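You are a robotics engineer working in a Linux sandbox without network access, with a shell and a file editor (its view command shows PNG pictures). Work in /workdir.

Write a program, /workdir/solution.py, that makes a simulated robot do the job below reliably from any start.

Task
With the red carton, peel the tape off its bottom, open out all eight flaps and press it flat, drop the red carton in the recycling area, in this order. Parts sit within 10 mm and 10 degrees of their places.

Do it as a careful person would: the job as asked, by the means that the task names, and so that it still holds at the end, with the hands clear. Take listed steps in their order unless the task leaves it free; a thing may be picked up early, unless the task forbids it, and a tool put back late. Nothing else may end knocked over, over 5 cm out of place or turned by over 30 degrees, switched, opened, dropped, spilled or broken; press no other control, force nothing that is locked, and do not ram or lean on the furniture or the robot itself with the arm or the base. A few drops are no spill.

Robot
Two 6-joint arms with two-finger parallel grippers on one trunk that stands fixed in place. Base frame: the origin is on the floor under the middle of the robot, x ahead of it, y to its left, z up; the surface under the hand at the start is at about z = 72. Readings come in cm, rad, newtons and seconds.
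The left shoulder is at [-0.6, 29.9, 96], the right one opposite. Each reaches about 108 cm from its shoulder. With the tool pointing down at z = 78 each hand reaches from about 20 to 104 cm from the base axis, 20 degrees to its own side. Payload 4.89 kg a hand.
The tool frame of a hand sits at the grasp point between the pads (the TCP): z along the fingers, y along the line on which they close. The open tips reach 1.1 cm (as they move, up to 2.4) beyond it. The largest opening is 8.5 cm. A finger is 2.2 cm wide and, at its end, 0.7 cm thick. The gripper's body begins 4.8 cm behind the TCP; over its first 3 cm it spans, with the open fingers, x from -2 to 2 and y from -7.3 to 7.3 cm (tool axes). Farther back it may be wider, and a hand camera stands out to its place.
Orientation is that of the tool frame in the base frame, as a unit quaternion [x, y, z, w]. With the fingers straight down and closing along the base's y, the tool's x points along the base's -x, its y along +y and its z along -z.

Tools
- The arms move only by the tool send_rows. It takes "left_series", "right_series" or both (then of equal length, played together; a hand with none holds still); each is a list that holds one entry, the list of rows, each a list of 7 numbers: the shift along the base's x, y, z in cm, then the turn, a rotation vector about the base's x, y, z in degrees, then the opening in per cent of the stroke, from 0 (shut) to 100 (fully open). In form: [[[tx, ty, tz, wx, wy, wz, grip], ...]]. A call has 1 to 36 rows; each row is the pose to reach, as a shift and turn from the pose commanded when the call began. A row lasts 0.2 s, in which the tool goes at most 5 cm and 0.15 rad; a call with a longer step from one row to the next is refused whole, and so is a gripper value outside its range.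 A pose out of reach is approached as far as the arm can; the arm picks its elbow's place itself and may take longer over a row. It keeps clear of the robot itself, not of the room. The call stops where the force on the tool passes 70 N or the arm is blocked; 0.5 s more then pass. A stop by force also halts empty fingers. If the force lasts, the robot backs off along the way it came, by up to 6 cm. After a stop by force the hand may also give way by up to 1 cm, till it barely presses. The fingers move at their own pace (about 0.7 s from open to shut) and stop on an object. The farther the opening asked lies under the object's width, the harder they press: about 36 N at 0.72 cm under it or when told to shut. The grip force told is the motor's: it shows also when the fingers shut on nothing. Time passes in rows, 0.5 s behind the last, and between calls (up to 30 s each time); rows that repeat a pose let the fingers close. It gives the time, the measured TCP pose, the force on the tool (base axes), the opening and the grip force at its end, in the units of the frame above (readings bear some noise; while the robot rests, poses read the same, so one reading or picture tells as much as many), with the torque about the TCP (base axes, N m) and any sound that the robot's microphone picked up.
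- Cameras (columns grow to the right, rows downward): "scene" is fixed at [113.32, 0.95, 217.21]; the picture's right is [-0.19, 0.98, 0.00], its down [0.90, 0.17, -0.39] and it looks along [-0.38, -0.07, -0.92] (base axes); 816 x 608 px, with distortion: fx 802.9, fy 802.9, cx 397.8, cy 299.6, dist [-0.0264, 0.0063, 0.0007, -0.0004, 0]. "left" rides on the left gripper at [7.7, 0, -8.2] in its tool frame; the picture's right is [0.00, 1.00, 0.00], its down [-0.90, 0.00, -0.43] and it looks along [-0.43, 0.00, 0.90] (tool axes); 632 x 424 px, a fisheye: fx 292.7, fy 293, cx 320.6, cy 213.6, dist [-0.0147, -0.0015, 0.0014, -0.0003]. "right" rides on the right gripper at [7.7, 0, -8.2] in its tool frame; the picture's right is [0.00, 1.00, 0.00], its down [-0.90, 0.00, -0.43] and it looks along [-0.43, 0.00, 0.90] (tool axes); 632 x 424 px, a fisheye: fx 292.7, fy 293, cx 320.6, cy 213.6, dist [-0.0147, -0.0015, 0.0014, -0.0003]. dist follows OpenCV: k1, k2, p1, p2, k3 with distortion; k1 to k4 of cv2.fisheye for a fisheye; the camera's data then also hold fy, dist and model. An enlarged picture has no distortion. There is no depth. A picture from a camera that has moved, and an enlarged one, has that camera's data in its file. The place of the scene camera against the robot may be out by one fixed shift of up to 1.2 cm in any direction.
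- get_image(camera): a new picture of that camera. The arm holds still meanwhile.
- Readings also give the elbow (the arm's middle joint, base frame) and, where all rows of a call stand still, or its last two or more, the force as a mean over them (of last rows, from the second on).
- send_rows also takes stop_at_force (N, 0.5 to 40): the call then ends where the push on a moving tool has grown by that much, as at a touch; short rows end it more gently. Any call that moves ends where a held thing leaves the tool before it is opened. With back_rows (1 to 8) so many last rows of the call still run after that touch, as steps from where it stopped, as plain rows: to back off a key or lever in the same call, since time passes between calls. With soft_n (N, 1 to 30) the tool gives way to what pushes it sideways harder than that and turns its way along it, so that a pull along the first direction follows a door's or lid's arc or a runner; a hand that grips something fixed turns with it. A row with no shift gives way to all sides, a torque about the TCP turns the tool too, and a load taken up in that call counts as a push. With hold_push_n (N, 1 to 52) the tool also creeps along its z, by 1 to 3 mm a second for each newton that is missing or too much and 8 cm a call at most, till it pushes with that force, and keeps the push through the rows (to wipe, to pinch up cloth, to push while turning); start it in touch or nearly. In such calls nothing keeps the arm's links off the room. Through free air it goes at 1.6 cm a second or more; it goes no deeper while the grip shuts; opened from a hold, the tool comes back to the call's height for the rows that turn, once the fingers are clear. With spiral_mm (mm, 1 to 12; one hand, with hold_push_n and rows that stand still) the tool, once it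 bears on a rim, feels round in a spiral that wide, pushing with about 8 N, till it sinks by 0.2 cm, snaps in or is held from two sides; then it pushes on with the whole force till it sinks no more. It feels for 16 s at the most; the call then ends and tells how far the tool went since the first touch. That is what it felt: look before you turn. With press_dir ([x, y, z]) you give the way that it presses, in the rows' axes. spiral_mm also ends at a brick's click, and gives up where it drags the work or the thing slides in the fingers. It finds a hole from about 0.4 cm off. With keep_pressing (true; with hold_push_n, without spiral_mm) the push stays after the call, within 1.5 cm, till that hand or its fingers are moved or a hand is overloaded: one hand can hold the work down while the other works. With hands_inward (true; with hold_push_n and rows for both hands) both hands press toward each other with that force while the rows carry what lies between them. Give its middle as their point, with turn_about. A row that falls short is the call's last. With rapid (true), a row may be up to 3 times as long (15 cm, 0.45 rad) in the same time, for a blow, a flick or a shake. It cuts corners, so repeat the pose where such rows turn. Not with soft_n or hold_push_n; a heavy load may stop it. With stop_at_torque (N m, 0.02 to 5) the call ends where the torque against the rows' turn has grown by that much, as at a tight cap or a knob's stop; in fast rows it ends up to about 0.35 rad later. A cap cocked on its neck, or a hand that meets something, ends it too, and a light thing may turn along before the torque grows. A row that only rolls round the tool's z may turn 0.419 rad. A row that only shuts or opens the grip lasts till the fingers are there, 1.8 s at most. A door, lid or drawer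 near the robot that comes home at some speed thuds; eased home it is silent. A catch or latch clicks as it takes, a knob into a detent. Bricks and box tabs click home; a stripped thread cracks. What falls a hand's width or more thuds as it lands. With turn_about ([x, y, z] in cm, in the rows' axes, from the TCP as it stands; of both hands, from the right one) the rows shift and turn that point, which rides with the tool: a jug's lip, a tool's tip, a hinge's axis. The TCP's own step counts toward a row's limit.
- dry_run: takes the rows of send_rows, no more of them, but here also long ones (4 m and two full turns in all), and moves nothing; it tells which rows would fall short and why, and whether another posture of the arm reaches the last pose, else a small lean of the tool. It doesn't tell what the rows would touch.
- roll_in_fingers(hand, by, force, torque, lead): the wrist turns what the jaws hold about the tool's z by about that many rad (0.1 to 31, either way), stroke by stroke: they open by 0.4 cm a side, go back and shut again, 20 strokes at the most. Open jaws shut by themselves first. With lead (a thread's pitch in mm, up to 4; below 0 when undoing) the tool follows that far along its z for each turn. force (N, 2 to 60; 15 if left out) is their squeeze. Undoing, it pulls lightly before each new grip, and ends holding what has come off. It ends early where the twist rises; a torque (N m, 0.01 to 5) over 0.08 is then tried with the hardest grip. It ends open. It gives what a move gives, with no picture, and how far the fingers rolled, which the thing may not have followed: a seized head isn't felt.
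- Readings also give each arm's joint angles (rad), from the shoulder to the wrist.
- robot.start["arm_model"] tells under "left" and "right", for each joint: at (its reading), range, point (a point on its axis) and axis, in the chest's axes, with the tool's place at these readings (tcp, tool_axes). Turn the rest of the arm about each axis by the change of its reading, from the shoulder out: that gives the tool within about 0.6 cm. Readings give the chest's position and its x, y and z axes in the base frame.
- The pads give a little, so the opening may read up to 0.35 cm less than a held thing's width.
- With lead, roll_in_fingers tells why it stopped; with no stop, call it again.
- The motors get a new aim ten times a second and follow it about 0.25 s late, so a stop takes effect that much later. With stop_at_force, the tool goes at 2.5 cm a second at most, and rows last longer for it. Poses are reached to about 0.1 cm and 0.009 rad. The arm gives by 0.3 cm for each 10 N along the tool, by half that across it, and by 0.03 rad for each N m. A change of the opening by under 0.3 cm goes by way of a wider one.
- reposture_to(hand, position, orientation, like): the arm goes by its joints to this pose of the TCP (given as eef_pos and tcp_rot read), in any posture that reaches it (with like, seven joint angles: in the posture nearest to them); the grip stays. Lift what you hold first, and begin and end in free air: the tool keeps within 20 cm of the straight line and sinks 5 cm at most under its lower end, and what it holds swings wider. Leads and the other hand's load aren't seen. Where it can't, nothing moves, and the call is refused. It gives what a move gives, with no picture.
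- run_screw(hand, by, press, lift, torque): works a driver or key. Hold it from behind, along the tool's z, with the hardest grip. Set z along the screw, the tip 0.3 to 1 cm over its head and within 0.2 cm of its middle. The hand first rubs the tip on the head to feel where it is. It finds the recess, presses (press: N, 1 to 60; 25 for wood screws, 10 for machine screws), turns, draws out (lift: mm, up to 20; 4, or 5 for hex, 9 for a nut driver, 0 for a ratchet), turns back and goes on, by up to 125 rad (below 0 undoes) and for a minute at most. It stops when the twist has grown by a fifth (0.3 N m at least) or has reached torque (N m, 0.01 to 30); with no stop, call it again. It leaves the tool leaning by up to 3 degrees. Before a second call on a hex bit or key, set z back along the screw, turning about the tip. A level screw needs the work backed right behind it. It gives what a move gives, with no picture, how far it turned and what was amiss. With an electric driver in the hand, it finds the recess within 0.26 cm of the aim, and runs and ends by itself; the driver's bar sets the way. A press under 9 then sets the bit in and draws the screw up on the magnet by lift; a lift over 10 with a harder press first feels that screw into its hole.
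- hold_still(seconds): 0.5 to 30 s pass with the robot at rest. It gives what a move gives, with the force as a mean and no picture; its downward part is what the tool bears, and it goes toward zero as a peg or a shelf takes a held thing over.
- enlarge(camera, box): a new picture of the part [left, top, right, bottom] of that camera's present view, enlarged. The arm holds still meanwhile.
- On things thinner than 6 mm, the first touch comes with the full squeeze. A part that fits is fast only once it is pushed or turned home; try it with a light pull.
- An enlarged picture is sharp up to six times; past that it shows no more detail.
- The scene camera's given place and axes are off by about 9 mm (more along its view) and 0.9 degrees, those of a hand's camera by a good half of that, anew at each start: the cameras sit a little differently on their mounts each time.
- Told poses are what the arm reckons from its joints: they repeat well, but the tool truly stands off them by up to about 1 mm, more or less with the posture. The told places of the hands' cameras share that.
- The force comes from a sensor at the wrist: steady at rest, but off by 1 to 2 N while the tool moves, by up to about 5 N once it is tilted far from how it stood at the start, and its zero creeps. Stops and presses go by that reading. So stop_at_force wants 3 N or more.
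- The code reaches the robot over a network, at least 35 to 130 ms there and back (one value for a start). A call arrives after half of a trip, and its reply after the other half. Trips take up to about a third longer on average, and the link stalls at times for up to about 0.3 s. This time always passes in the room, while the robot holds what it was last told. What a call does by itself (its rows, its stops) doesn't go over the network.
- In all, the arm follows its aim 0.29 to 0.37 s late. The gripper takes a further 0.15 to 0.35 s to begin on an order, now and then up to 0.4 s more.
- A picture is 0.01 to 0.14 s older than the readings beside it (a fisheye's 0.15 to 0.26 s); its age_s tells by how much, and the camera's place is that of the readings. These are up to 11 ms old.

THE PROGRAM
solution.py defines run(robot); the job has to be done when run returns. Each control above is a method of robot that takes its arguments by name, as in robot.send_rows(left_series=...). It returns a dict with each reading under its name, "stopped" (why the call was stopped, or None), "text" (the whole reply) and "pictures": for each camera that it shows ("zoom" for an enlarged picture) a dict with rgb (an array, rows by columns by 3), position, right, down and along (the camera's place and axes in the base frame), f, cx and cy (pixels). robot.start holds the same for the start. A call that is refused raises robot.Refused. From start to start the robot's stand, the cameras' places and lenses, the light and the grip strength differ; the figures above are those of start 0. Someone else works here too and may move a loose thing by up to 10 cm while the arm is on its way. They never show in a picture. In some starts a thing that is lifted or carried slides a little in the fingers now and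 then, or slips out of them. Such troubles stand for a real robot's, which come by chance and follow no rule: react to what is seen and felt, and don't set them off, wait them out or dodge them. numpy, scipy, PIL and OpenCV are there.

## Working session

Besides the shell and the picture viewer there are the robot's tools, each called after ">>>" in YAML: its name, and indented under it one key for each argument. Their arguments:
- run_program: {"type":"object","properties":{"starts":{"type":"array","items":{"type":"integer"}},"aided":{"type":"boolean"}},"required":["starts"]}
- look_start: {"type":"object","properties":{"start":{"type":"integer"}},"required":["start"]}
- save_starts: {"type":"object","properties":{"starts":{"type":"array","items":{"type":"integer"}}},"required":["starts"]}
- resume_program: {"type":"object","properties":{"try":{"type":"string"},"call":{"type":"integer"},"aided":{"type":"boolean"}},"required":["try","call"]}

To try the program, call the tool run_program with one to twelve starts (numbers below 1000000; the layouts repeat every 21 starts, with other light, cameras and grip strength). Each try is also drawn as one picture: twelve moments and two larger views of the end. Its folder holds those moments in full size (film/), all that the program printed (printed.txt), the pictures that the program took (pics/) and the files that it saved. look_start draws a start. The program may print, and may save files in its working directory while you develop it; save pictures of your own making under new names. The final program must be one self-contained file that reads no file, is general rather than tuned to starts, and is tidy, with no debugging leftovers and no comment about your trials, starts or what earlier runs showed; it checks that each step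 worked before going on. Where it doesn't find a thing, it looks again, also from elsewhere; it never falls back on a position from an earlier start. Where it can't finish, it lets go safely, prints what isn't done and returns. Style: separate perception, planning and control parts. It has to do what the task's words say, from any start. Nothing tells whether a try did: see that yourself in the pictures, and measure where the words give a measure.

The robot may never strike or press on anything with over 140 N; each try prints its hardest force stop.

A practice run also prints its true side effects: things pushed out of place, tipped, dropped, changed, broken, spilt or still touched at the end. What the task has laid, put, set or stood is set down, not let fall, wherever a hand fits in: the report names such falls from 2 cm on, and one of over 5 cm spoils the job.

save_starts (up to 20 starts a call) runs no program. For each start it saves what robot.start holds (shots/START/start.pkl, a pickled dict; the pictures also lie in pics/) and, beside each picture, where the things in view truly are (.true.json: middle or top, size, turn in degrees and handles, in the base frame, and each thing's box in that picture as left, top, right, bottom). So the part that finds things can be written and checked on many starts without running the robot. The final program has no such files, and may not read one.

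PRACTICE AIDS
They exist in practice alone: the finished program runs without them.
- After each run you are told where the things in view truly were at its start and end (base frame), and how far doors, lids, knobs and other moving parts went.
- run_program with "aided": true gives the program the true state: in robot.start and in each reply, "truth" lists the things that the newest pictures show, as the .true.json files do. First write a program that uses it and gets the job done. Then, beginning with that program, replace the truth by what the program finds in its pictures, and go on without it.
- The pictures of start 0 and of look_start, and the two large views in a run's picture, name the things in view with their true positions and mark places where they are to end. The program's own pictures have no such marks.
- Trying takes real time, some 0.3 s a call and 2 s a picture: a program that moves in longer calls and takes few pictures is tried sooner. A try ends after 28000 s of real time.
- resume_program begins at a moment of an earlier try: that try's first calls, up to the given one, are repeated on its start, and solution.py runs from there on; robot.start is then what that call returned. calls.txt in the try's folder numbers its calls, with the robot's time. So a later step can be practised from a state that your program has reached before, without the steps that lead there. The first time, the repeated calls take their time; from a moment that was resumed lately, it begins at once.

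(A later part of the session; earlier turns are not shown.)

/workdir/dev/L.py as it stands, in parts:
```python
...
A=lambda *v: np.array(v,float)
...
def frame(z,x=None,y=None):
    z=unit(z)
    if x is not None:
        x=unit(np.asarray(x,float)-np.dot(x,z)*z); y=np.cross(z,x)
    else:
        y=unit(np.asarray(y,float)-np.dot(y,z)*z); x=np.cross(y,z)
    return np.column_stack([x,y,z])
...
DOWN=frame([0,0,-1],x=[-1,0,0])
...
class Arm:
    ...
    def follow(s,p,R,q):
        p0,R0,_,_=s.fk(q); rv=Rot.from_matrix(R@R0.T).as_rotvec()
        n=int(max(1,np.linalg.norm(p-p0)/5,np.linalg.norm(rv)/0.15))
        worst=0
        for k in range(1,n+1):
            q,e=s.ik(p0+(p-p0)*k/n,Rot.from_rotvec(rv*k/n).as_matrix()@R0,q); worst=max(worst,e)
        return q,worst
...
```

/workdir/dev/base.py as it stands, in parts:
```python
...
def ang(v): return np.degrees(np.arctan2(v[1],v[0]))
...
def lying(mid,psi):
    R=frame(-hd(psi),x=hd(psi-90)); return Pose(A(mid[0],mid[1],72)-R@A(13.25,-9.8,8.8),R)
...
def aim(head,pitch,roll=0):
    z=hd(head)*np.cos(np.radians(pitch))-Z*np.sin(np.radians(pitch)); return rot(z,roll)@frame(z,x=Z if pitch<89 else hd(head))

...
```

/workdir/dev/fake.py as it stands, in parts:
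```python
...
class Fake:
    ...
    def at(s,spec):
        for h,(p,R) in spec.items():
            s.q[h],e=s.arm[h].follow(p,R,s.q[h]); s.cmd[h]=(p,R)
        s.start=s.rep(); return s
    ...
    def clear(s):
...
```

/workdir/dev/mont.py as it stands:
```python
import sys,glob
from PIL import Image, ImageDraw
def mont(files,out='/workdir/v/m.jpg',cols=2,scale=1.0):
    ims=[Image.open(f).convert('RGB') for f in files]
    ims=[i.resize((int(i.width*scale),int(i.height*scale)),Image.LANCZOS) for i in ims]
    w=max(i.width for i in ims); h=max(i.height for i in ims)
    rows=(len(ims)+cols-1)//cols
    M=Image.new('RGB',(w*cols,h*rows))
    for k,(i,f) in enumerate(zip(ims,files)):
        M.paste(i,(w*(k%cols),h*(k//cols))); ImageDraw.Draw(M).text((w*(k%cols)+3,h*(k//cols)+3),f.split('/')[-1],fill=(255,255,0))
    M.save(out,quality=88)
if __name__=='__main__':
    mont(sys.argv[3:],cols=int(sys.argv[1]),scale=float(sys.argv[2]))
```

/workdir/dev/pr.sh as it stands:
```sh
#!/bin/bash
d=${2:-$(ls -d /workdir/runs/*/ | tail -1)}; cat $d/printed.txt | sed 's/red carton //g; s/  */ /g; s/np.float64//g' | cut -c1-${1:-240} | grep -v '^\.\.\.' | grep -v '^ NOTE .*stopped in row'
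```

View /workdir/v/m.jpg

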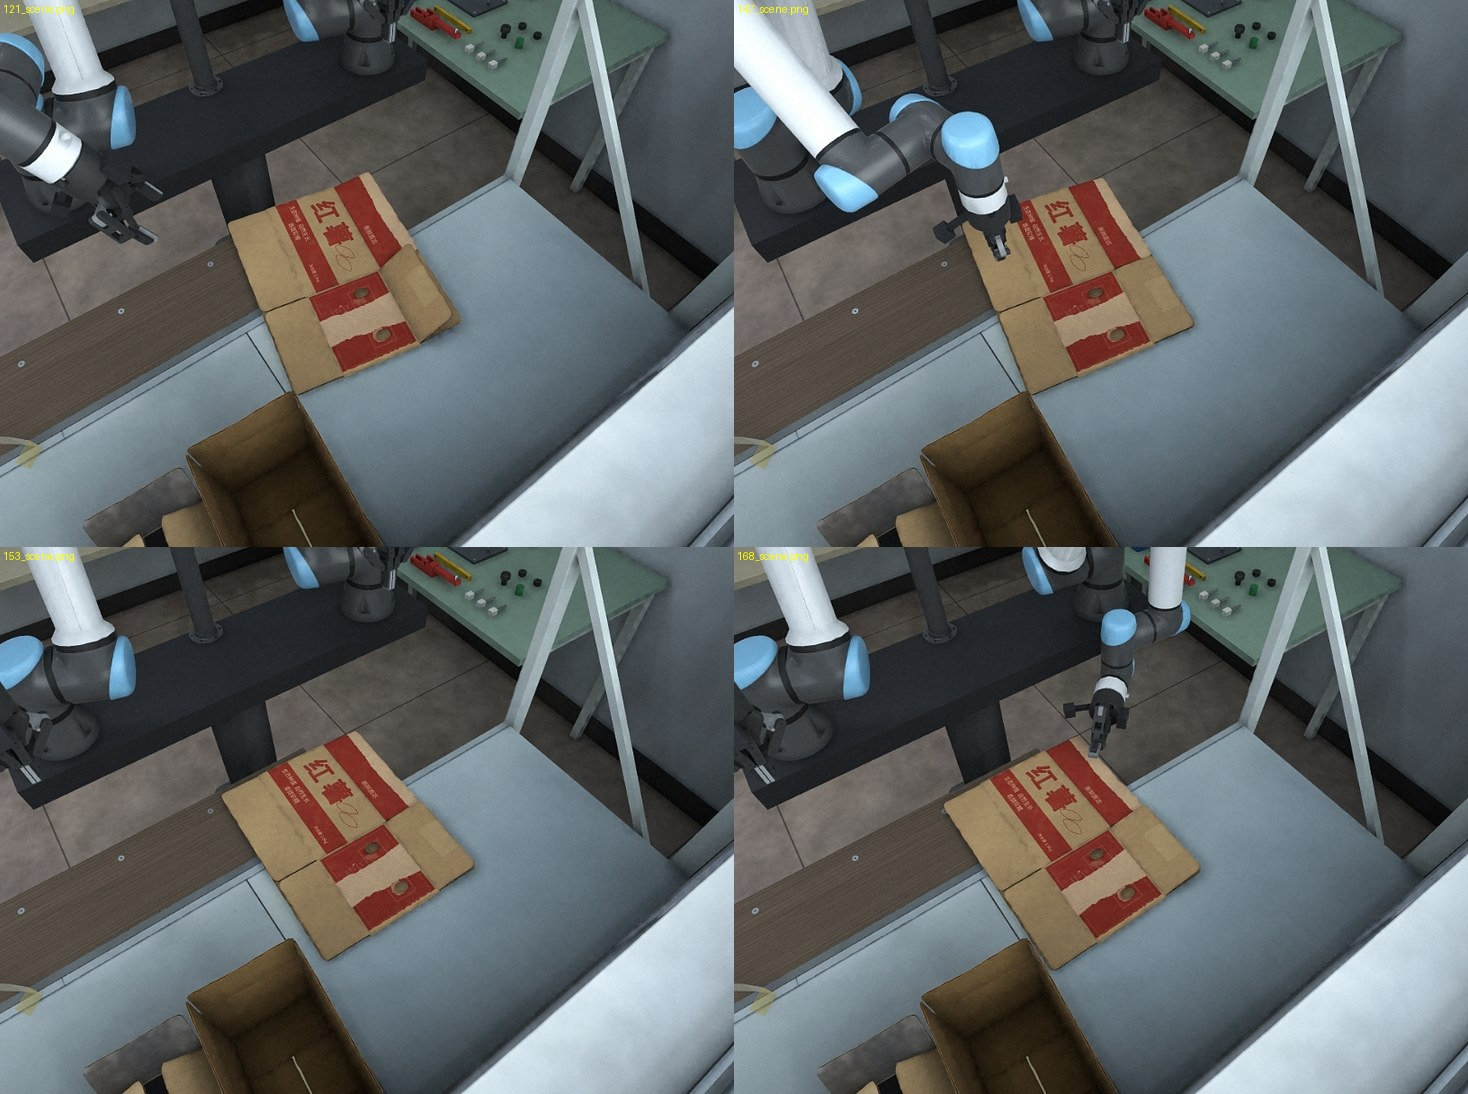

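```bash
cd /workdir; for r in 020_start0 020_start1 021_start5 021_start3 021_start8; do echo == $r; dev/pr.sh 170 runs/$r | grep -E "^ pose|^shear|CALL|STOP" | sed 's/.*mid/mid/' | tr '\n' ';' | cut -c1-1500; echo; done; dev/pr.sh 170 runs/021_start3 | sed -n '/^CALL 55/,/^CALL 101/p' | cut -c1-130
```

```text
== 020_start0
mid [ 72.22 -20.36 80.8 ] psi -180.0;mid [ 72.03 -17.84 86.97] psi 93.2;mid [ 62.7 -23.25 86.85] psi -131.0;mid [ 68.04 -17.1 81.85] psi -131.3;mid [ 68.13 -17.12 81.75] psi -131.3;mid [ 68.07 -17.08 81.75] psi -131.3;STOPPED stopped in row 8 (right hand): the force on the tool changed by as much as was asked; the commanded pose now lies on the row's line, as far along as the tool got;CALL 54;mid [ 67.97 -17.28 81.75] psi -131.3;CALL 77;mid [ 68.77 -16.88 81.75] psi -127.7;CALL 95;mid [ 68.67 -16.98 81.75] psi -128.1;shear [0.7 0.5 0.9];CALL 101;mid [ 71.37 -18.68 81.75] psi -127.7;STOPPED stopped in row 1 (right hand): the force on the tool passed its limit at 70 N (the readings are from after the stop); the commanded pose is now the measured one;STOPPED stopped in row 1 (right hand): the force on the tool passed its limit at 70 N (the readings are from after the stop); the commanded pose is now the measured one;STOPPED stopped in row 1 (right hand): the force on the tool passed its limit at 70 N (the readings are from after the stop); the commanded pose is now the measured one;CALL 124;mid [ 71.47 -18.58 81.75] psi -127.7;CALL 129;mid [ 74.47 -23.28 90.45] psi -137.8;mid [96.71 12.2 90.35] psi -89.4;mid [97.39 12.11 83.1 ] psi -89.4;mid [97.23 12.1 82.24] psi -89.4;mid [90.41 12.31 82.34] psi -88.9;

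== 020_start1
mid [ 67.22 -10.36 80.8 ] psi -180.0;mid [67.08 -8.14 86.78] psi 93.3;mid [ 58.87 -14.06 86.88] psi -120.8;mid [62.97 -7.12 81.95] psi -121.9;mid [63.13 -7.02 81.75] psi -121.5;mid [63.07 -6.98 81.75] psi -121.5;STOPPED stopped in row 12 (right hand): the held thing left the tool; the commanded pose is now the measured one;STOPPED stopped in row 7 (right hand): the force on the tool changed by as much as was asked; the commanded pose now lies on the row's line, as far along as the tool got;CALL 54;mid [63.27 -7.28 81.75] psi -121.9;CALL 77;mid [63.97 -6.78 81.75] psi -117.3;CALL 95;mid [63.77 -6.88 81.75] psi -118.1;shear [-0.4 0.7 0.2];CALL 101;mid [65.97 -8.18 81.75] psi -119.4;STOPPED stopped in row 1 (right hand): the force on the tool passed its limit at 70 N (the readings are from after the stop); the commanded pose is now the measured one;STOPPED stopped in row 1 (right hand): the force on the tool passed its limit at 70 N (the readings are from after the stop); the commanded pose is now the measured one;STOPPED stopped in row 1 (right hand): the force on the tool passed its limit at 70 N (the readings are from after the stop); the commanded pose is now the measured one;CALL 124;mid [66.07 -8.18 81.75] psi -119.4;CALL 129;mid [ 69.47 -13.28 90.55] psi -137.8;mid [91.71 22.2 90.45] psi -89.4;mid [92.4 22.11 83.1 ] psi -89.4;mid [92.48 22.1 82.44] psi -89.4;mid [85.58 22. 82.44] psi -89.4;

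== 021_start5
mid [ 77.22 -20.36 80.8 ] psi -180.0;mid [ 77.01 -16.74 86.83] psi 93.0;mid [ 67.46 -22.98 86.78] psi -132.8;mid [ 73.06 -17.08 81.95] psi -133.0;mid [ 73.13 -17.03 81.75] psi -132.6;mid [ 73.07 -16.98 81.75] psi -132.6;STOPPED stopped in row 7 (right hand): the force on the tool changed by as much as was asked; the commanded pose now lies on the row's line, as far along as the tool got;CALL 54;mid [ 73.07 -17.18 81.75] psi -133.0;CALL 77;mid [ 73.77 -16.78 81.75] psi -128.9;CALL 95;mid [ 73.47 -16.88 81.75] psi -129.7;shear [-0.4 -0.1 0. ];CALL 101;mid [ 76.57 -18.98 81.75] psi -129.7;CALL 124;mid [ 76.57 -18.98 81.75] psi -129.7;CALL 129;mid [ 79.58 -23.28 90.25] psi -137.4;mid [101.38 12.1 90.25] psi -89.4;mid [102.12 12.11 83.37] psi -89.4;mid [102.86 12.1 82.15] psi -89.4;mid [103.78 12.11 82.82] psi -89.4;mid [99.78 12.11 82.82] psi -89.4;

== 021_start3
mid [ 72.22 -20.36 80.8 ] psi -180.0;mid [ 71.99 -17.68 86.82] psi 93.1;mid [ 62.61 -23.16 86.85] psi -131.0;mid [ 67.9 -17.03 81.95] psi -131.3;mid [ 68.13 -16.92 81.75] psi -131.3;mid [ 68.07 -16.88 81.75] psi -131.3;STOPPED stopped in row 7 (right hand): the force on the tool changed by as much as was asked; the commanded pose now lies on the row's line, as far along as the tool got;CALL 54;mid [ 67.97 -17.08 81.75] psi -131.3;CALL 77;mid [ 69.17 -16.68 81.75] psi -125.3;CALL 95;mid [ 70.77 -11.69 81.75] psi -102.8;STOPPED stopped in row 5 (left hand): the force on the tool changed by as much as was asked; the commanded pose now lies on the row's line, as far along as the tool got;shear [ 1.1 2.1 -0.9];CALL 101;mid [ 68.67 -10.69 81.75] psi -103.9;STOPPED stopped in row 12 (right hand): the force on the tool passed its limit at 104 N (the readings are from after the stop); the commanded pose is now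 the measured one;STOPPED stopped in row 3 (right hand): the force on the tool passed its limit at 117 N (the readings are from after the stop); the commanded pose is now the measured one;STOPPED stopped in row 5 (right hand): the force on the tool passed its limit at 88 N (the readings are from after the stop); the commanded pose is now the measured one;STOPPED stopped in row 3 (right hand): the force on the tool passed its limit at 80 N (the readings are from after the stop); the commanded pose is now the measured one;STOPPED stopped in row 5 (right hand): the force on the tool

== 021_start8
mid [ 77.22 -20.36 80.8 ] psi -180.0;mid [ 77.04 -17.83 86.57] psi 93.2;mid [ 67.46 -23.08 86.58] psi -132.8;mid [ 72.87 -17.16 82.05] psi -132.6;mid [ 73.13 -17.03 81.75] psi -132.6;mid [ 73.07 -16.98 81.75] psi -132.6;STOPPED stopped in row 11 (right hand): the held thing left the tool; the commanded pose is now the measured one;STOPPED stopped in row 7 (right hand): the force on the tool changed by as much as was asked; the commanded pose now lies on the row's line, as far along as the tool got;CALL 54;mid [ 72.97 -17.18 81.75] psi -133.0;CALL 77;mid [ 73.27 -17.08 81.75] psi -132.2;CALL 95;mid [ 74.17 -16.28 81.75] psi -125.6;STOPPED stopped in row 4 (left hand): the force on the tool passed its limit at 70 N (the readings are from after the stop); the commanded pose is now the measured one;shear [-0. 2.8 -1.3];CALL 101;mid [ 72.57 -14.88 81.75] psi -124.8;STOPPED stopped in row 11 (right hand): the force on the tool passed its limit at 78 N (the readings are from after the stop); the commanded pose is now the measured one;STOPPED stopped in row 3 (right hand): the force on the tool passed its limit at 109 N (the readings are from after the stop); the commanded pose is now the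 measured one;STOPPED stopped in row 5 (right hand): the force on the tool passed its limit at 77 N (the readings are from after the stop); the commanded pose is now the measured one;STOPPED stopped in row 3 (right hand): the force on the tool passed its limit at 103 N (the readings are from after th
```

```bash
cd /workdir; for r in 021_start3 021_start5 021_start8; do echo == $r; dev/pr.sh 170 runs/$r | sed -n '/^CALL 54/,/^CALL 101/p' | cut -c1-130 | grep -v "^ bottom" | paste -sd' ' | sed 's/tback=[-0-9]* //g; s/tfront=[-0-9]* //g; s/tleft=[-0-9]* //g; s/tright=[-0-9]*/|/g' | fold -w 3000; done
```

```text
== 021_start3
CALL 54 [55] press t=96.6 L p[ 63.8 -11.79 93.89] F[-3.2 -4.9 23.9] M[ 0.05 0.09 -0.06] w0.00 gf25 R p[ 50.07 -55.02 104.97] F[-0.5 0.4 -0  pose [ 72.11 -32.44 81.8 ] u [-0.75 0.66 -0. ] w [0.66 0.75 0. ] mid [ 67.97 -17.08 81.75] psi -131.3 in [ 0.2 -1. -0.8]  bback=90 bfront=90 bleft=84 bright=84 shear=0 | out [ 5.8 -2. -1.2]  bback=90 bfront=90 bleft=74 bright=70 shear=0 | turn [ 6.7 -0.4 -4.3]  bback=90 bfront=90 bleft=71 bright=70 shear=0 | up [-0.6 -0.6 -2.2]  bback=90 bfront=91 bleft=20 bright=71 shear=1 | up [ 0.6 -1.3 -2.8]  bback=90 bfront=91 bleft=-13 bright=71 shear=1 | mid [-1.1 -0.1 -1. ]  bback=90 bfront=91 bleft=17 bright=71 shear=1 | down [-0. 0.2 -2.1]  bback=90 bfront=91 bleft=17 bright=10 shear=1 |  bback=90 bfront=91 bleft=18 bright=20 shear=1 | CALL 77  pose [ 74.91 -31.51 81.8 ] u [-0.82 0.58 -0. ] w [0.58 0.82 0. ] mid [ 69.17 -16.68 81.75] psi -125.3 [ 0.7 -1.3 -0.2]  bback=90 bfront=91 bleft=26 bright=23 shear=0 | [ 0.5 -1.2 -0.3]  bback=90 bfront=91 bleft=25 bright=23 shear=0 | [ 1. -1.5 -0.6]  bfront=91 bleft=25 bright=23 shear=0 |  bback=90 bfront=91 bleft=25 bright=23 shear=0 | [ 1.9 -1.1 1.5]  bback=90 bfront=91 bleft=41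 bright=23 shear=0 | [ 1.8 -1.1 1.7]  bback=90 bfront=91 bleft=25 bright=23 shear=0 | [ 1.4 -1.6 1.6]  bback=90 bfront=91 bleft=25 bright=23 shear=0 |  bback=90 bfront=91 bleft=25 bright=23 shear=0 | CALL 95  pose [ 81.74 -23.2 81.8 ] u [-0.98 0.22 -0. ] w [0.22 0.98 0. ] mid [ 70.77 -11.69 81.75] psi -102.8 STOPPED stopped in row 5 (left hand): the force on the tool changed by as much as was asked; the commanded pose now lies on the ro shear [ 1.1 2.1 -0.9]  bback=91 bfront=91 bleft=24 bright=20 shear=-1 | CALL 101
== 021_start5
CALL 54 [55] press t=98.0 L p[ 68.96 -11.74 93.91] F[-1.8 -2.1 23.6] M[-0.02 0.03 -0.08] w0.00 gf12 R p[ 49.99 -55.1 105. ] F[ 0.8 -0.6 -0  pose [ 76.77 -32.65 81.8 ] u [-0.73 0.68 -0. ] w [0.68 0.73 0. ] mid [ 73.07 -17.18 81.75] psi -133.0 in [-0.6 -1.6 1. ]  bback=90 bfront=90 bleft=84 bright=84 shear=0 | out [ 5. -2.1 1.7]  bback=90 bfront=90 bleft=70 bright=70 shear=-1 | turn [ 7.3 -5.2 -0.7]  bback=90 bfront=90 bleft=66 bright=70 shear=0 | up [ 1.1 -2.9 0.5]  bback=90 bfront=90 bleft=14 bright=70 shear=0 | up [-0.4 -2.7 -0. ]  bback=90 bfront=90 bleft=-19 bright=70 shear=0 | mid [-0.2 -0.8 0.8]  bback=90 bfront=90 bleft=11 bright=70 shear=0 | down [-0.3 -0.3 1. ]  bback=90 bfront=90 bleft=14 bright=6 shear=0 |  bback=90 bfront=90 bleft=14 bright=14 shear=0 | CALL 77  pose [ 78.55 -31.95 81.8 ] u [-0.78 0.63 -0. ] w [0.63 0.78 0. ] mid [ 73.77 -16.78 81.75] psi -128.9 [-1.9 -2.3 1.3]  bback=94 bfront=90 bleft=1 bright=16 shear=0 | [-2.2 -1.9 2.4]  bback=94 bfront=42 bleft=2 bright=1 shear=0 | [-1.9 -2.6 1.3]  bfront=-34 bleft=10 bright=4 shear=0 |  bback=94 bfront=-5 bleft=10 bright=4 shear=0 | [-4.9 -1. 0.6]  bback=94 bfront=-5 bleft=2 bright=5 shear=0 |  NOTE ['heard: thud'] [-3.1 -0.6 1.9]  bback=44 bfront=-3 bleft=1 bright=1 shear=0 | [-3.3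 -0.7 1.4]  bback=-33 bfront=-3 bleft=10 bright=3 shear=0 |  bback=-5 bfront=-3 bleft=10 bright=3 shear=0 | CALL 95  pose [ 78.04 -32.11 81.8 ] u [-0.77 0.64 -0. ] w [0.64 0.77 0. ] mid [ 73.47 -16.88 81.75] psi -129.7 shear [-0.4 -0.1 0. ]  bback=0 bfront=0 bleft=0 bright=0 shear=88 | CALL 101
== 021_start8
CALL 54 [55] press t=96.2 L p[ 68.98 -11.79 93.86] F[-1.6 -2.5 24.2] M[-0.07 0.19 0.02] w0.00 gf14 R p[ 50.01 -55.05 104.95] F[ 0. -0.1 -0  pose [ 76.67 -32.65 81.8 ] u [-0.73 0.68 -0. ] w [0.68 0.73 0. ] mid [ 72.97 -17.18 81.75] psi -133.0 in [ 0.9 1.3 -0.7]  bback=90 bfront=90 bleft=84 bright=84 shear=0 | out [ 3.5 1.5 -0.2]  bback=90 bfront=90 bleft=78 bright=67 shear=0 | turn [ 0.5 1.6 -1.3]  bback=90 bfront=90 bleft=81 bright=65 shear=0 | up [ 0.4 1.1 -0.9]  bback=90 bfront=90 bleft=81 bright=65 shear=0 | up [ 0. 1.2 -1. ]  bback=90 bfront=90 bleft=81 bright=65 shear=0 | mid [-0.2 0.9 -0.9]  bback=90 bfront=90 bleft=90 bright=65 shear=0 | down [-0.1 1.2 -0.4]  bback=90 bfront=90 bleft=90 bright=3 shear=0 |  bback=90 bfront=90 bleft=90 bright=10 shear=0 | CALL 77  pose [ 77.19 -32.49 81.8 ] u [-0.74 0.67 -0. ] w [0.67 0.74 0. ] mid [ 73.27 -17.08 81.75] psi -132.2 [ 2.4 0.3 -1.9]  bback=120 bfront=112 bleft=91 bright=14 shear=0 | [ 1.2 1.9 -0.3]  bback=119 bfront=112 bleft=91 bright=14 shear=0 | [ 1.9 2.4 -0.5]  bfront=112 bleft=91 bright=14 shear=0 |  bback=118 bfront=112 bleft=91 bright=14 shear=1 | [ 0.4 -2.3 -1.6]  bback=118 bfront=112 bleft=91 bright=14 shear=1 | [2.4 0.8 0.6]  bback=118 bfront=111 bleft=91 bright=14 shear=1 | [ 2.5 1. -0. ]  bback=117 bfront=111 bleft=91 bright=14 shear=1 |  bback=117 bfront=111 bleft=91 bright=15 shear=0 | CALL 95  pose [ 79.82 -31.15 81.8 ] u [-0.81 0.58 -0. ] w [0.58 0.81 0. ] mid [ 74.17 -16.28 81.75] psi -125.6 STOPPED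 stopped in row 4 (left hand): the force on the tool passed its limit at 70 N (the readings are from after the stop); the c shear [-0. 2.8 -1.3]  bback=118 bfront=110 bleft=90 bright=14 shear=0 | CALL 101
```

```bash
cd /workdir/runs/021_start3/pics; ls | grep png | sed -n 22,45p | tr '\n' ' '; python3 /workdir/dev/mont.py 3 0.8 071_right.png 074_right.png 076_right.png 078_right.png 081_right.png 084_right.png 087_right.png 089_right.png 092_right.png
```

```text
067_right.png 069_scene.png 071_right.png 074_right.png 076_right.png 078_right.png 081_right.png 082_scene.png 084_right.png 085_scene.png 087_right.png 089_right.png 092_right.png 093_scene.png 094_scene.png 097_right.png 100_right.png 102_right.png 104_right.png 107_right.png 109_right.png 111_right.png 114_right.png 116_scene.png 
```

View /workdir/v/m.jpg

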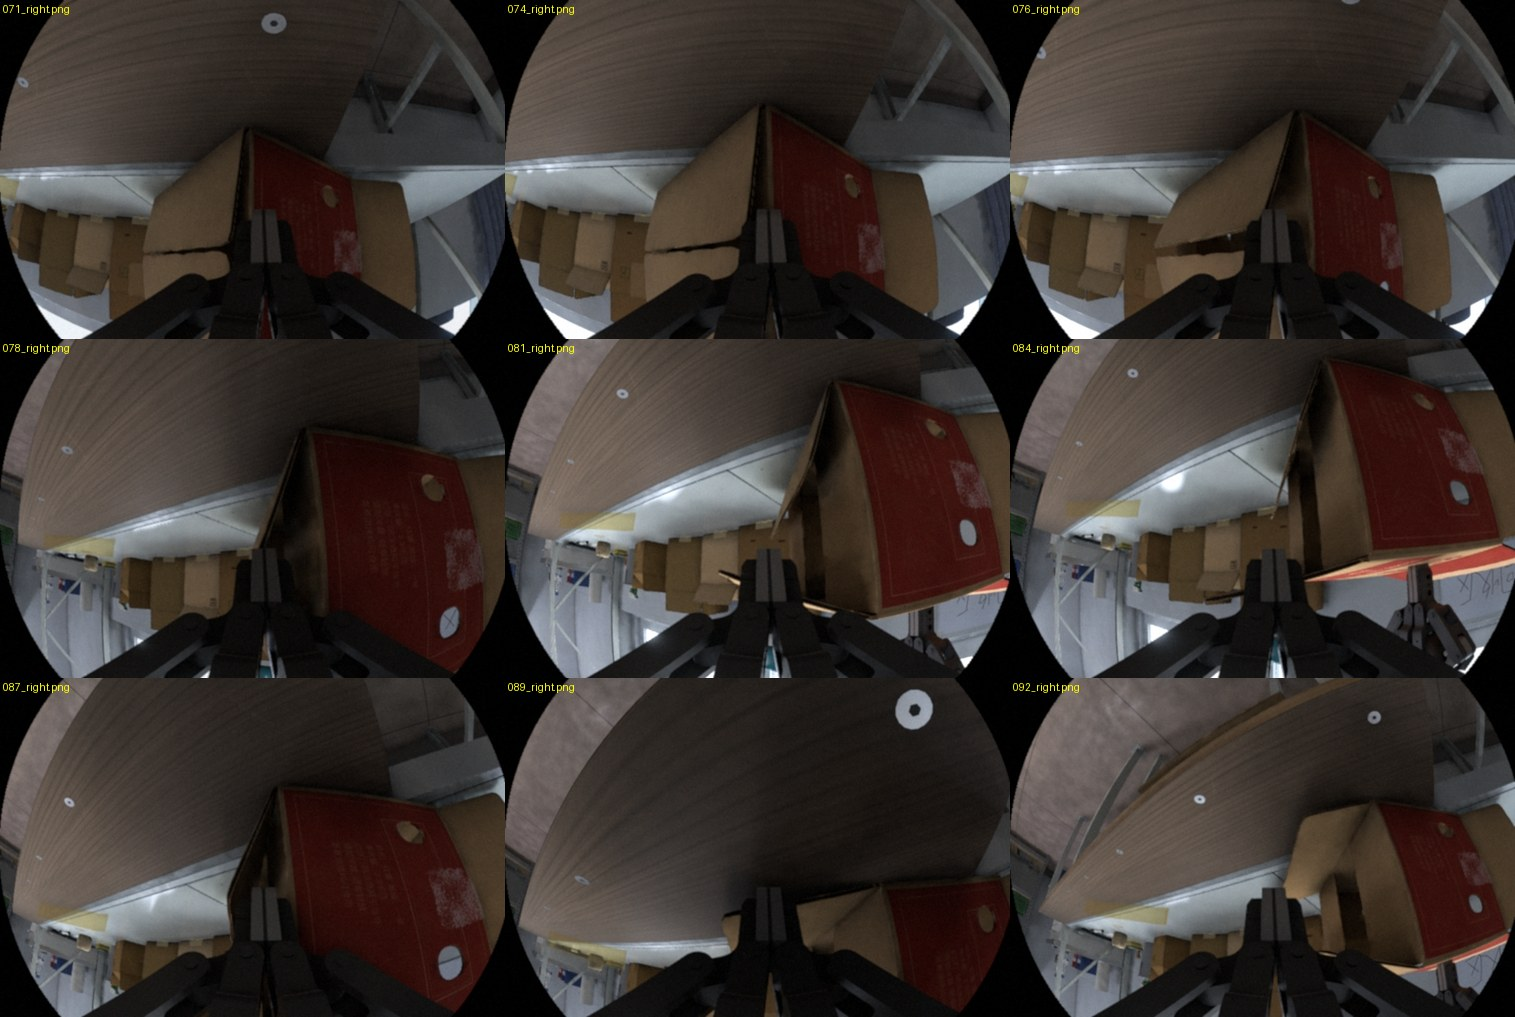

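```bash
cd /workdir/dev; cat L.py; cat > srch7.py <<'EOF'
from fake import *
import sys
exec(open('base.py').read()); exec(open('base2.py').read())
def setup(st,psi=None,mid=(68,-17)):
    f=Fake(st,False); off=f.off; mid=(mid[0]+off[0],mid[1]+off[1]); psi=psi or ang(A(*mid)-A(6,-42))-153
    C=lying(mid,psi); f.at({'left':(A(42,20,115),DOWN),'right':(A(50,-55,105),DOWN)}); f.at({'left':(C(20,9.8,10)+2.4*Z,frame(-Z,x=C.R[:,2]))})
    return f,C
def test(f,C,h,p,R,via=None):
    q0=f.q[h].copy(); q=q0
    if via is not None: q,e=f.arm[h].follow(via,R,q)
    q,e=f.arm[h].follow(p,R,q); f.q[h]=q; c=f.clear(); f.q[h]=q0
    m=min((v[0],k) for k,v in c.items() if k[0]!='l' and k!='pole')
    return e,m,abs(np.sin(q[4])),q
if __name__=='__main__':
    S=[setup(st) for st in (0,1,2)]
    for name,tip,base,heads in (('wedge',(26,2.5,-0.5),lambda C:ang(-C.R[:,0]),(0,15,30,45)),('mouth',(13,-2,2),lambda C:ang(C.R[:,2]),(-45,-30,-15,0,15,30,45))):
      for roll in (180,0,90,-90):
        print(name,'roll',roll,'heads',heads)
        for pitch in (5,15,25,35,45):
            row=[]
            for hdg in heads:
                res=[]
                for f,C in S:
                    R=aim(base(C)+hdg,pitch,roll); p=C(*tip)-2.35*R[:,2]
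                    e,m,s,q=test(f,C,'right',p,R,p+15*Z)
                    res.append((-99,'ik') if e>2e-3 else (-9,'sing') if s<0.2 else m)
                m=min(res); row.append('%4.0f%-6s'%(m[0],m[1][:6]))
            print('  pitch',pitch,*row)
EOF
python3 srch7.py
```

```text
import numpy as np, pickle
from scipy.spatial.transform import Rotation as Rot, Slerp
np.set_printoptions(precision=2, suppress=True, linewidth=200)
A=lambda *v: np.array(v,float)
def unit(v):
    v=np.asarray(v,float); return v/np.linalg.norm(v)
def frame(z,x=None,y=None):
    z=unit(z)
    if x is not None:
        x=unit(np.asarray(x,float)-np.dot(x,z)*z); y=np.cross(z,x)
    else:
        y=unit(np.asarray(y,float)-np.dot(y,z)*z); x=np.cross(y,z)
    return np.column_stack([x,y,z])
def rot(ax,deg): return Rot.from_rotvec(unit(ax)*np.radians(deg)).as_matrix()
DOWN=frame([0,0,-1],x=[-1,0,0])
class Bot:
    def __init__(s,robot):
        s.r=robot; s.last=robot.start; s.p={}; s.R={}; s.g={}; s.truth={}
        s.n=0
        for h in ('left','right'):
            s.sync(h); s.g[h]=min(100,max(0,s.last[h+'_gripper_width']/8.5*100))
            if s.last[h+'_grip_force']>5: s.g[h]=0
        s.note(s.last)
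    def sync(s,h):
        s.p[h]=np.array(s.last[h+'_eef_pos'],float); s.R[h]=Rot.from_quat(s.last[h+'_tcp_rot']).as_matrix()
    def note(s,rep):
        t=rep.get('truth')
        if t:
            if isinstance(t,dict): t=t.get('things',t)
            for x in t: s.truth[x['name']]=x
    def pos(s,h): return np.array(s.last[h+'_eef_pos'],float)
    def F(s,h): return np.array(s.last[h+'_contact_force'],float)
    def rows(s,paths,**kw):
        n=max(len(v) for v in paths.values())
        i=0
        while i<n:
            args={}
            for h,v in paths.items():
                v=v+[v[-1]]*(n-len(v))
                rows=[]
                for p,R,g in v[i:i+36]:
                    rows.append([*map(float,p-s.p[h]),*map(float,np.degrees(Rot.from_matrix(R@s.R[h].T).as_rotvec())),float(g)])
                args[h+'_series']=[rows]
            rep=s.r.send_rows(**args,**kw); s.last=rep; s.note(rep); s.n+=1
            for h,v in paths.items():
                v=v+[v[-1]]*(n-len(v))
                s.p[h],s.R[h],s.g[h]=v[min(i+36,n)-1]
            extra=[l for l in rep['text'].split('\n') if l and not l.startswith(('time:','left_','right_','chest','left joints allow','right joints allow'))]
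            if extra: print('   NOTE',extra)
            if rep['stopped'] or 'short by' in rep['text'] or 'out of reach' in rep['text']:
                print('STOPPED',rep['stopped'])
                for h in paths: s.sync(h)
                return rep
            i+=36
        return rep
    def path(s,h,way,v=4.0,w=7.5):
        p0,R0,g0=s.p[h],s.R[h],s.g[h]; out=[]
        for p,R,g in way:
            p=p0 if p is None else np.array(p,float); R=R0 if R is None else R; g=g0 if g is None else g
            rv=Rot.from_matrix(R@R0.T).as_rotvec()
            n=int(max(1,np.ceil(np.linalg.norm(p-p0)/v-1e-6),np.ceil(np.degrees(np.linalg.norm(rv))/w-1e-6)))
            for k in range(1,n+1):
                out.append((p0+(p-p0)*k/n,Rot.from_rotvec(rv*k/n).as_matrix()@R0,g))
            p0,R0,g0=p,R,g
        return out
    def go(s,h,p=None,R=None,g=None,v=4.0,w=7.5,**kw):
        return s.rows({h:s.path(h,[(p,R,g)],v,w)},**kw)
    def way(s,h,way,v=4.0,w=7.5,**kw):
        return s.rows({h:s.path(h,way,v,w)},**kw)
    def grip(s,h,g): return s.rows({h:[(s.p[h],s.R[h],g)]})
    def pic(s,c):
        rep=s.r.get_image(camera=c); s.note(rep); s.n+=1; return rep
    def zoom(s,c,box):
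        rep=s.r.enlarge(camera=c,box=box); s.note(rep); s.n+=1; return rep
    def show(s,tag=''):
        l=s.last
        print('[%d] %s t=%.1f'%(s.n,tag,l['time']),*['%s p%s F%s M%s w%.2f gf%.0f'%(h[0].upper(),A(*l[h+'_eef_pos']),A(*l[h+'_contact_force']),A(*l[h+'_moment']),l[h+'_gripper_width'],l[h+'_grip_force']) for h in ('left','right')])
def tr(rep,full=False):
    t=rep.get('truth') or []
    if isinstance(t,dict): t=t.get('things',t)
    o=[]
    for x in t:
        if x['name'].startswith('red'):
            if full: print('   ',{k:v for k,v in x.items() if k!='box'})
            elif 'now' in x: o.append('%s=%.0f'%(x['name'][11:].replace(' flap','').replace(' ','_'),x['now']))
            else: o.append('%s c%s yaw%s tilt%s'%(x['name'],x.get('centre'),x.get('yaw'),x.get('tilt')))
    if o: print('    ',' '.join(sorted(o)))
class Arm:
    IDX=[0,1,3,4,5,6]
    def __init__(s,m):
        i=s.IDX
        s.q0=np.array(m['at'])[i]; s.lim=np.array(m['range'])[i]
        s.pt=np.array(m['point'])[i]+[0,0,96]; s.ax=np.array(m['axis'])[i]; s.ax/=np.linalg.norm(s.ax,axis=1)[:,None]
        s.tcp=np.array(m['tcp'])+[0,0,96]; s.R0=Rot.from_matrix(np.array(m['tool_axes']).T).as_matrix()
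    def fk(s,q):
        R=np.eye(3); t=np.zeros(3); P=[];X=[]
        Rs=Rot.from_rotvec(s.ax*(q-s.q0)[:,None]).as_matrix()
        for k in range(6):
            P.append(R@s.pt[k]+t); X.append(R@s.ax[k])
            t=t+R@(s.pt[k]-Rs[k]@s.pt[k]); R=R@Rs[k]
        return R@s.tcp+t,R@s.R0,np.array(P),np.array(X)
    def ik(s,p,R,q,n=30):
        q=q.copy()
        for _ in range(n):
            p1,R1,P,X=s.fk(q)
            e=np.r_[(p-p1)/30,Rot.from_matrix(R@R1.T).as_rotvec()]
            if np.linalg.norm(e)<1e-4: break
            J=np.r_[np.cross(X,p1-P).T/30,X.T]
            d=J.T@np.linalg.solve(J@J.T+1e-4*np.eye(6),e)
            q=np.clip(q+d*min(1,0.3/np.abs(d).max()),s.lim[:,0],s.lim[:,1])
        return q,np.linalg.norm(e)
    def follow(s,p,R,q):
        p0,R0,_,_=s.fk(q); rv=Rot.from_matrix(R@R0.T).as_rotvec()
        n=int(max(1,np.linalg.norm(p-p0)/5,np.linalg.norm(rv)/0.15))
        worst=0
        for k in range(1,n+1):
            q,e=s.ik(p0+(p-p0)*k/n,Rot.from_rotvec(rv*k/n).as_matrix()@R0,q); worst=max(worst,e)
        return q,worst
import cv2, json
def load_pic(path):
    d=json.load(open(path.replace('.png','.json')))
    for k in ('position','right','down','along','dist'):
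        if k in d: d[k]=np.array(d[k],float)
    d['rgb']=cv2.imread(path)[...,::-1].copy(); return d
def project(c,P):
    P=np.asarray(P,float)-c['position']; x=P@c['right']; y=P@c['down']; z=P@c['along']
    m=c.get('model'); k=c.get('dist')
    if m=='fisheye':
        r=np.hypot(x,y)+1e-9; t=np.arctan2(r,z); s=t*(1+k[0]*t**2+k[1]*t**4+k[2]*t**6+k[3]*t**8)/r; a,b=x*s,y*s
    else:
        a,b=x/z,y/z
        if m=='radial':
            r=a*a+b*b; s=1+k[0]*r+k[1]*r*r+k[4]*r**3
            a,b=a*s+2*k[2]*a*b+k[3]*(r+2*a*a),b*s+k[2]*(r+2*b*b)+2*k[3]*a*b
    return np.stack([c['f']*a+c['cx'],c.get('fy',c['f'])*b+c['cy']],-1)
def rays(c,uv):
    uv=np.asarray(uv,float).reshape(-1,1,2); K=np.array([[c['f'],0,c['cx']],[0,c.get('fy',c['f']),c['cy']],[0,0,1]])
    m=c.get('model')
    if m=='fisheye': n=cv2.fisheye.undistortPoints(uv,K,np.array(c['dist']))
    else: n=cv2.undistortPoints(uv,K,np.array(c['dist']) if m else None)
    n=n.reshape(-1,2); d=n[:,:1]*c['right']+n[:,1:]*c['down']+c['along']
    return d/np.linalg.norm(d,axis=1)[:,None]
def onz(c,uv,z):
    d=rays(c,uv); return c['position']+d*((z-c['position'][2])/d[:,2])[:,None]
def tri(obs):
    M=np.zeros((3,3)); v=np.zeros(3)
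    for c,uv in obs:
        d=rays(c,uv)[0]; Q=np.eye(3)-np.outer(d,d); M+=Q; v+=Q@c['position']
    return np.linalg.solve(M,v)
def ortho(c,z,x0=25,x1=120,y0=-80,y1=50,s=6):
    X,Y=np.meshgrid(np.arange(x1,x0,-1/s),np.arange(y1,y0,-1/s),indexing='ij')
    uv=project(c,np.stack([X,Y,np.full_like(X,z)],-1)).astype(np.float32)
    return cv2.remap(c['rgb'],uv[...,0],uv[...,1],cv2.INTER_LINEAR)
wedge roll 180 heads (0, 15, 30, 45)
  pitch 5  -99ik       -4rplate   -4rplate  -99ik    
  pitch 15    2rself    -2rplate   -4rplate   -4rplate
  pitch 25    3rself     4rplate    2rplate    1rplate
  pitch 35    4rself     5rself     6rself     6rself 
  pitch 45    5rself     6rself     7rself     7rself 
wedge roll 0 heads (0, 15, 30, 45)
  pitch 5  -99ik       -4rplate   -4rplate  -99ik    
  pitch 15    2rself    -2rplate   -4rplate  -99ik    
  pitch 25    3rself     4rplate    2rplate  -99ik    
  pitch 35    4rself     5rself     6rself   -99ik    
  pitch 45    5rself     6rself     7rself   -99ik    
wedge roll 90 heads (0, 15, 30, 45)
  pitch 5  -99ik       -4rplate   -4rplate  -99ik    
  pitch 15   -4rself    -2rplate   -4rplate   -4rplate
  pitch 25   -3rself    -1rself     2rplate    1rplate
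  pitch 35   -0rself    -0rself     3rself     6rself 
  pitch 45    2rself     2rself     4rself     7rself 
wedge roll -90 heads (0, 15, 30, 45)
  pitch 5  -99ik       -4rplate   -4rplate  -99ik    
  pitch 15    2rself    -2rplate   -4rplate   -4rplate
  pitch 25    3rself     4rplate    2rplate    1rplate
  pitch 35    4rself     5rself     6rself     6rself 
  pitch 45    5rself     6rself     7rself     7rself 
mouth roll 180 heads (-45, -30, -15, 0, 15, 30, 45)
  pitch 5  -99ik      -99ik      -99ik       -4rtab     -9sing     -9sing     -2rtab  
  pitch 15    0rtab     -0rtab     -0rtab      0rtab      0rtab      0rtab      0rtab  
  pitch 25    3rtab      3rtab      3rtab      3rtab      3rtab      3rtab      3rtab  
  pitch 35    5rself     5rself     5rself     5rtab      5rtab      5rtab      5rtab  
  pitch 45    6rself     6rself     6rself     6rself     7rself     7rself     7rself 
mouth roll 0 heads (-45, -30, -15, 0, 15, 30, 45)
  pitch 5  -99ik      -99ik      -99ik       -4rtab     -9sing     -9sing      5rtab  
  pitch 15  -99ik       -0rtab     -0rtab      1rtab      5rtab      6rself     6rself 
  pitch 25  -99ik        4rself     3rself     4rself     6rself     6rself     6rself 
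  pitch 35  -99ik        5rself     5rself     6rself     6rself     6rself     7rself 
  pitch 45  -99ik        6rself     6rself     6rself     7rself     7rself     7rself 
mouth roll 90 heads (-45, -30, -15, 0, 15, 30, 45)
  pitch 5  -99ik      -99ik      -99ik       -4rtab     -9sing    -99ik        2rtab  
  pitch 15    1rtab     -0rtab     -0rtab      1rtab      4rtab    -99ik        4rtab  
  pitch 25    4rself     4rself     3rself     4rself     6rtab    -99ik        6rtab  
  pitch 35    5rself     5rself     5rself     6rself     6rself   -99ik        7rself 
  pitch 45    6rself     6rself     6rself     6rself     7rself   -99ik        7rself 
mouth roll -90 heads (-45, -30, -15, 0, 15, 30, 45)
  pitch 5  -99ik      -99ik      -99ik       -4rtab     -9sing     -9sing      2rtab  
  pitch 15    1rtab     -0rtab     -0rtab      1rtab      4rtab      4rtab      4rtab  
  pitch 25    4rself     4rself     3rself     4rself     6rtab      6rtab      6rtab  
  pitch 35    5rself     5rself     5rself     6rself     6rself     6rself     7rself 
  pitch 45    6rself     6rself     6rself     6rself     7rself     7rself     7rself 
```

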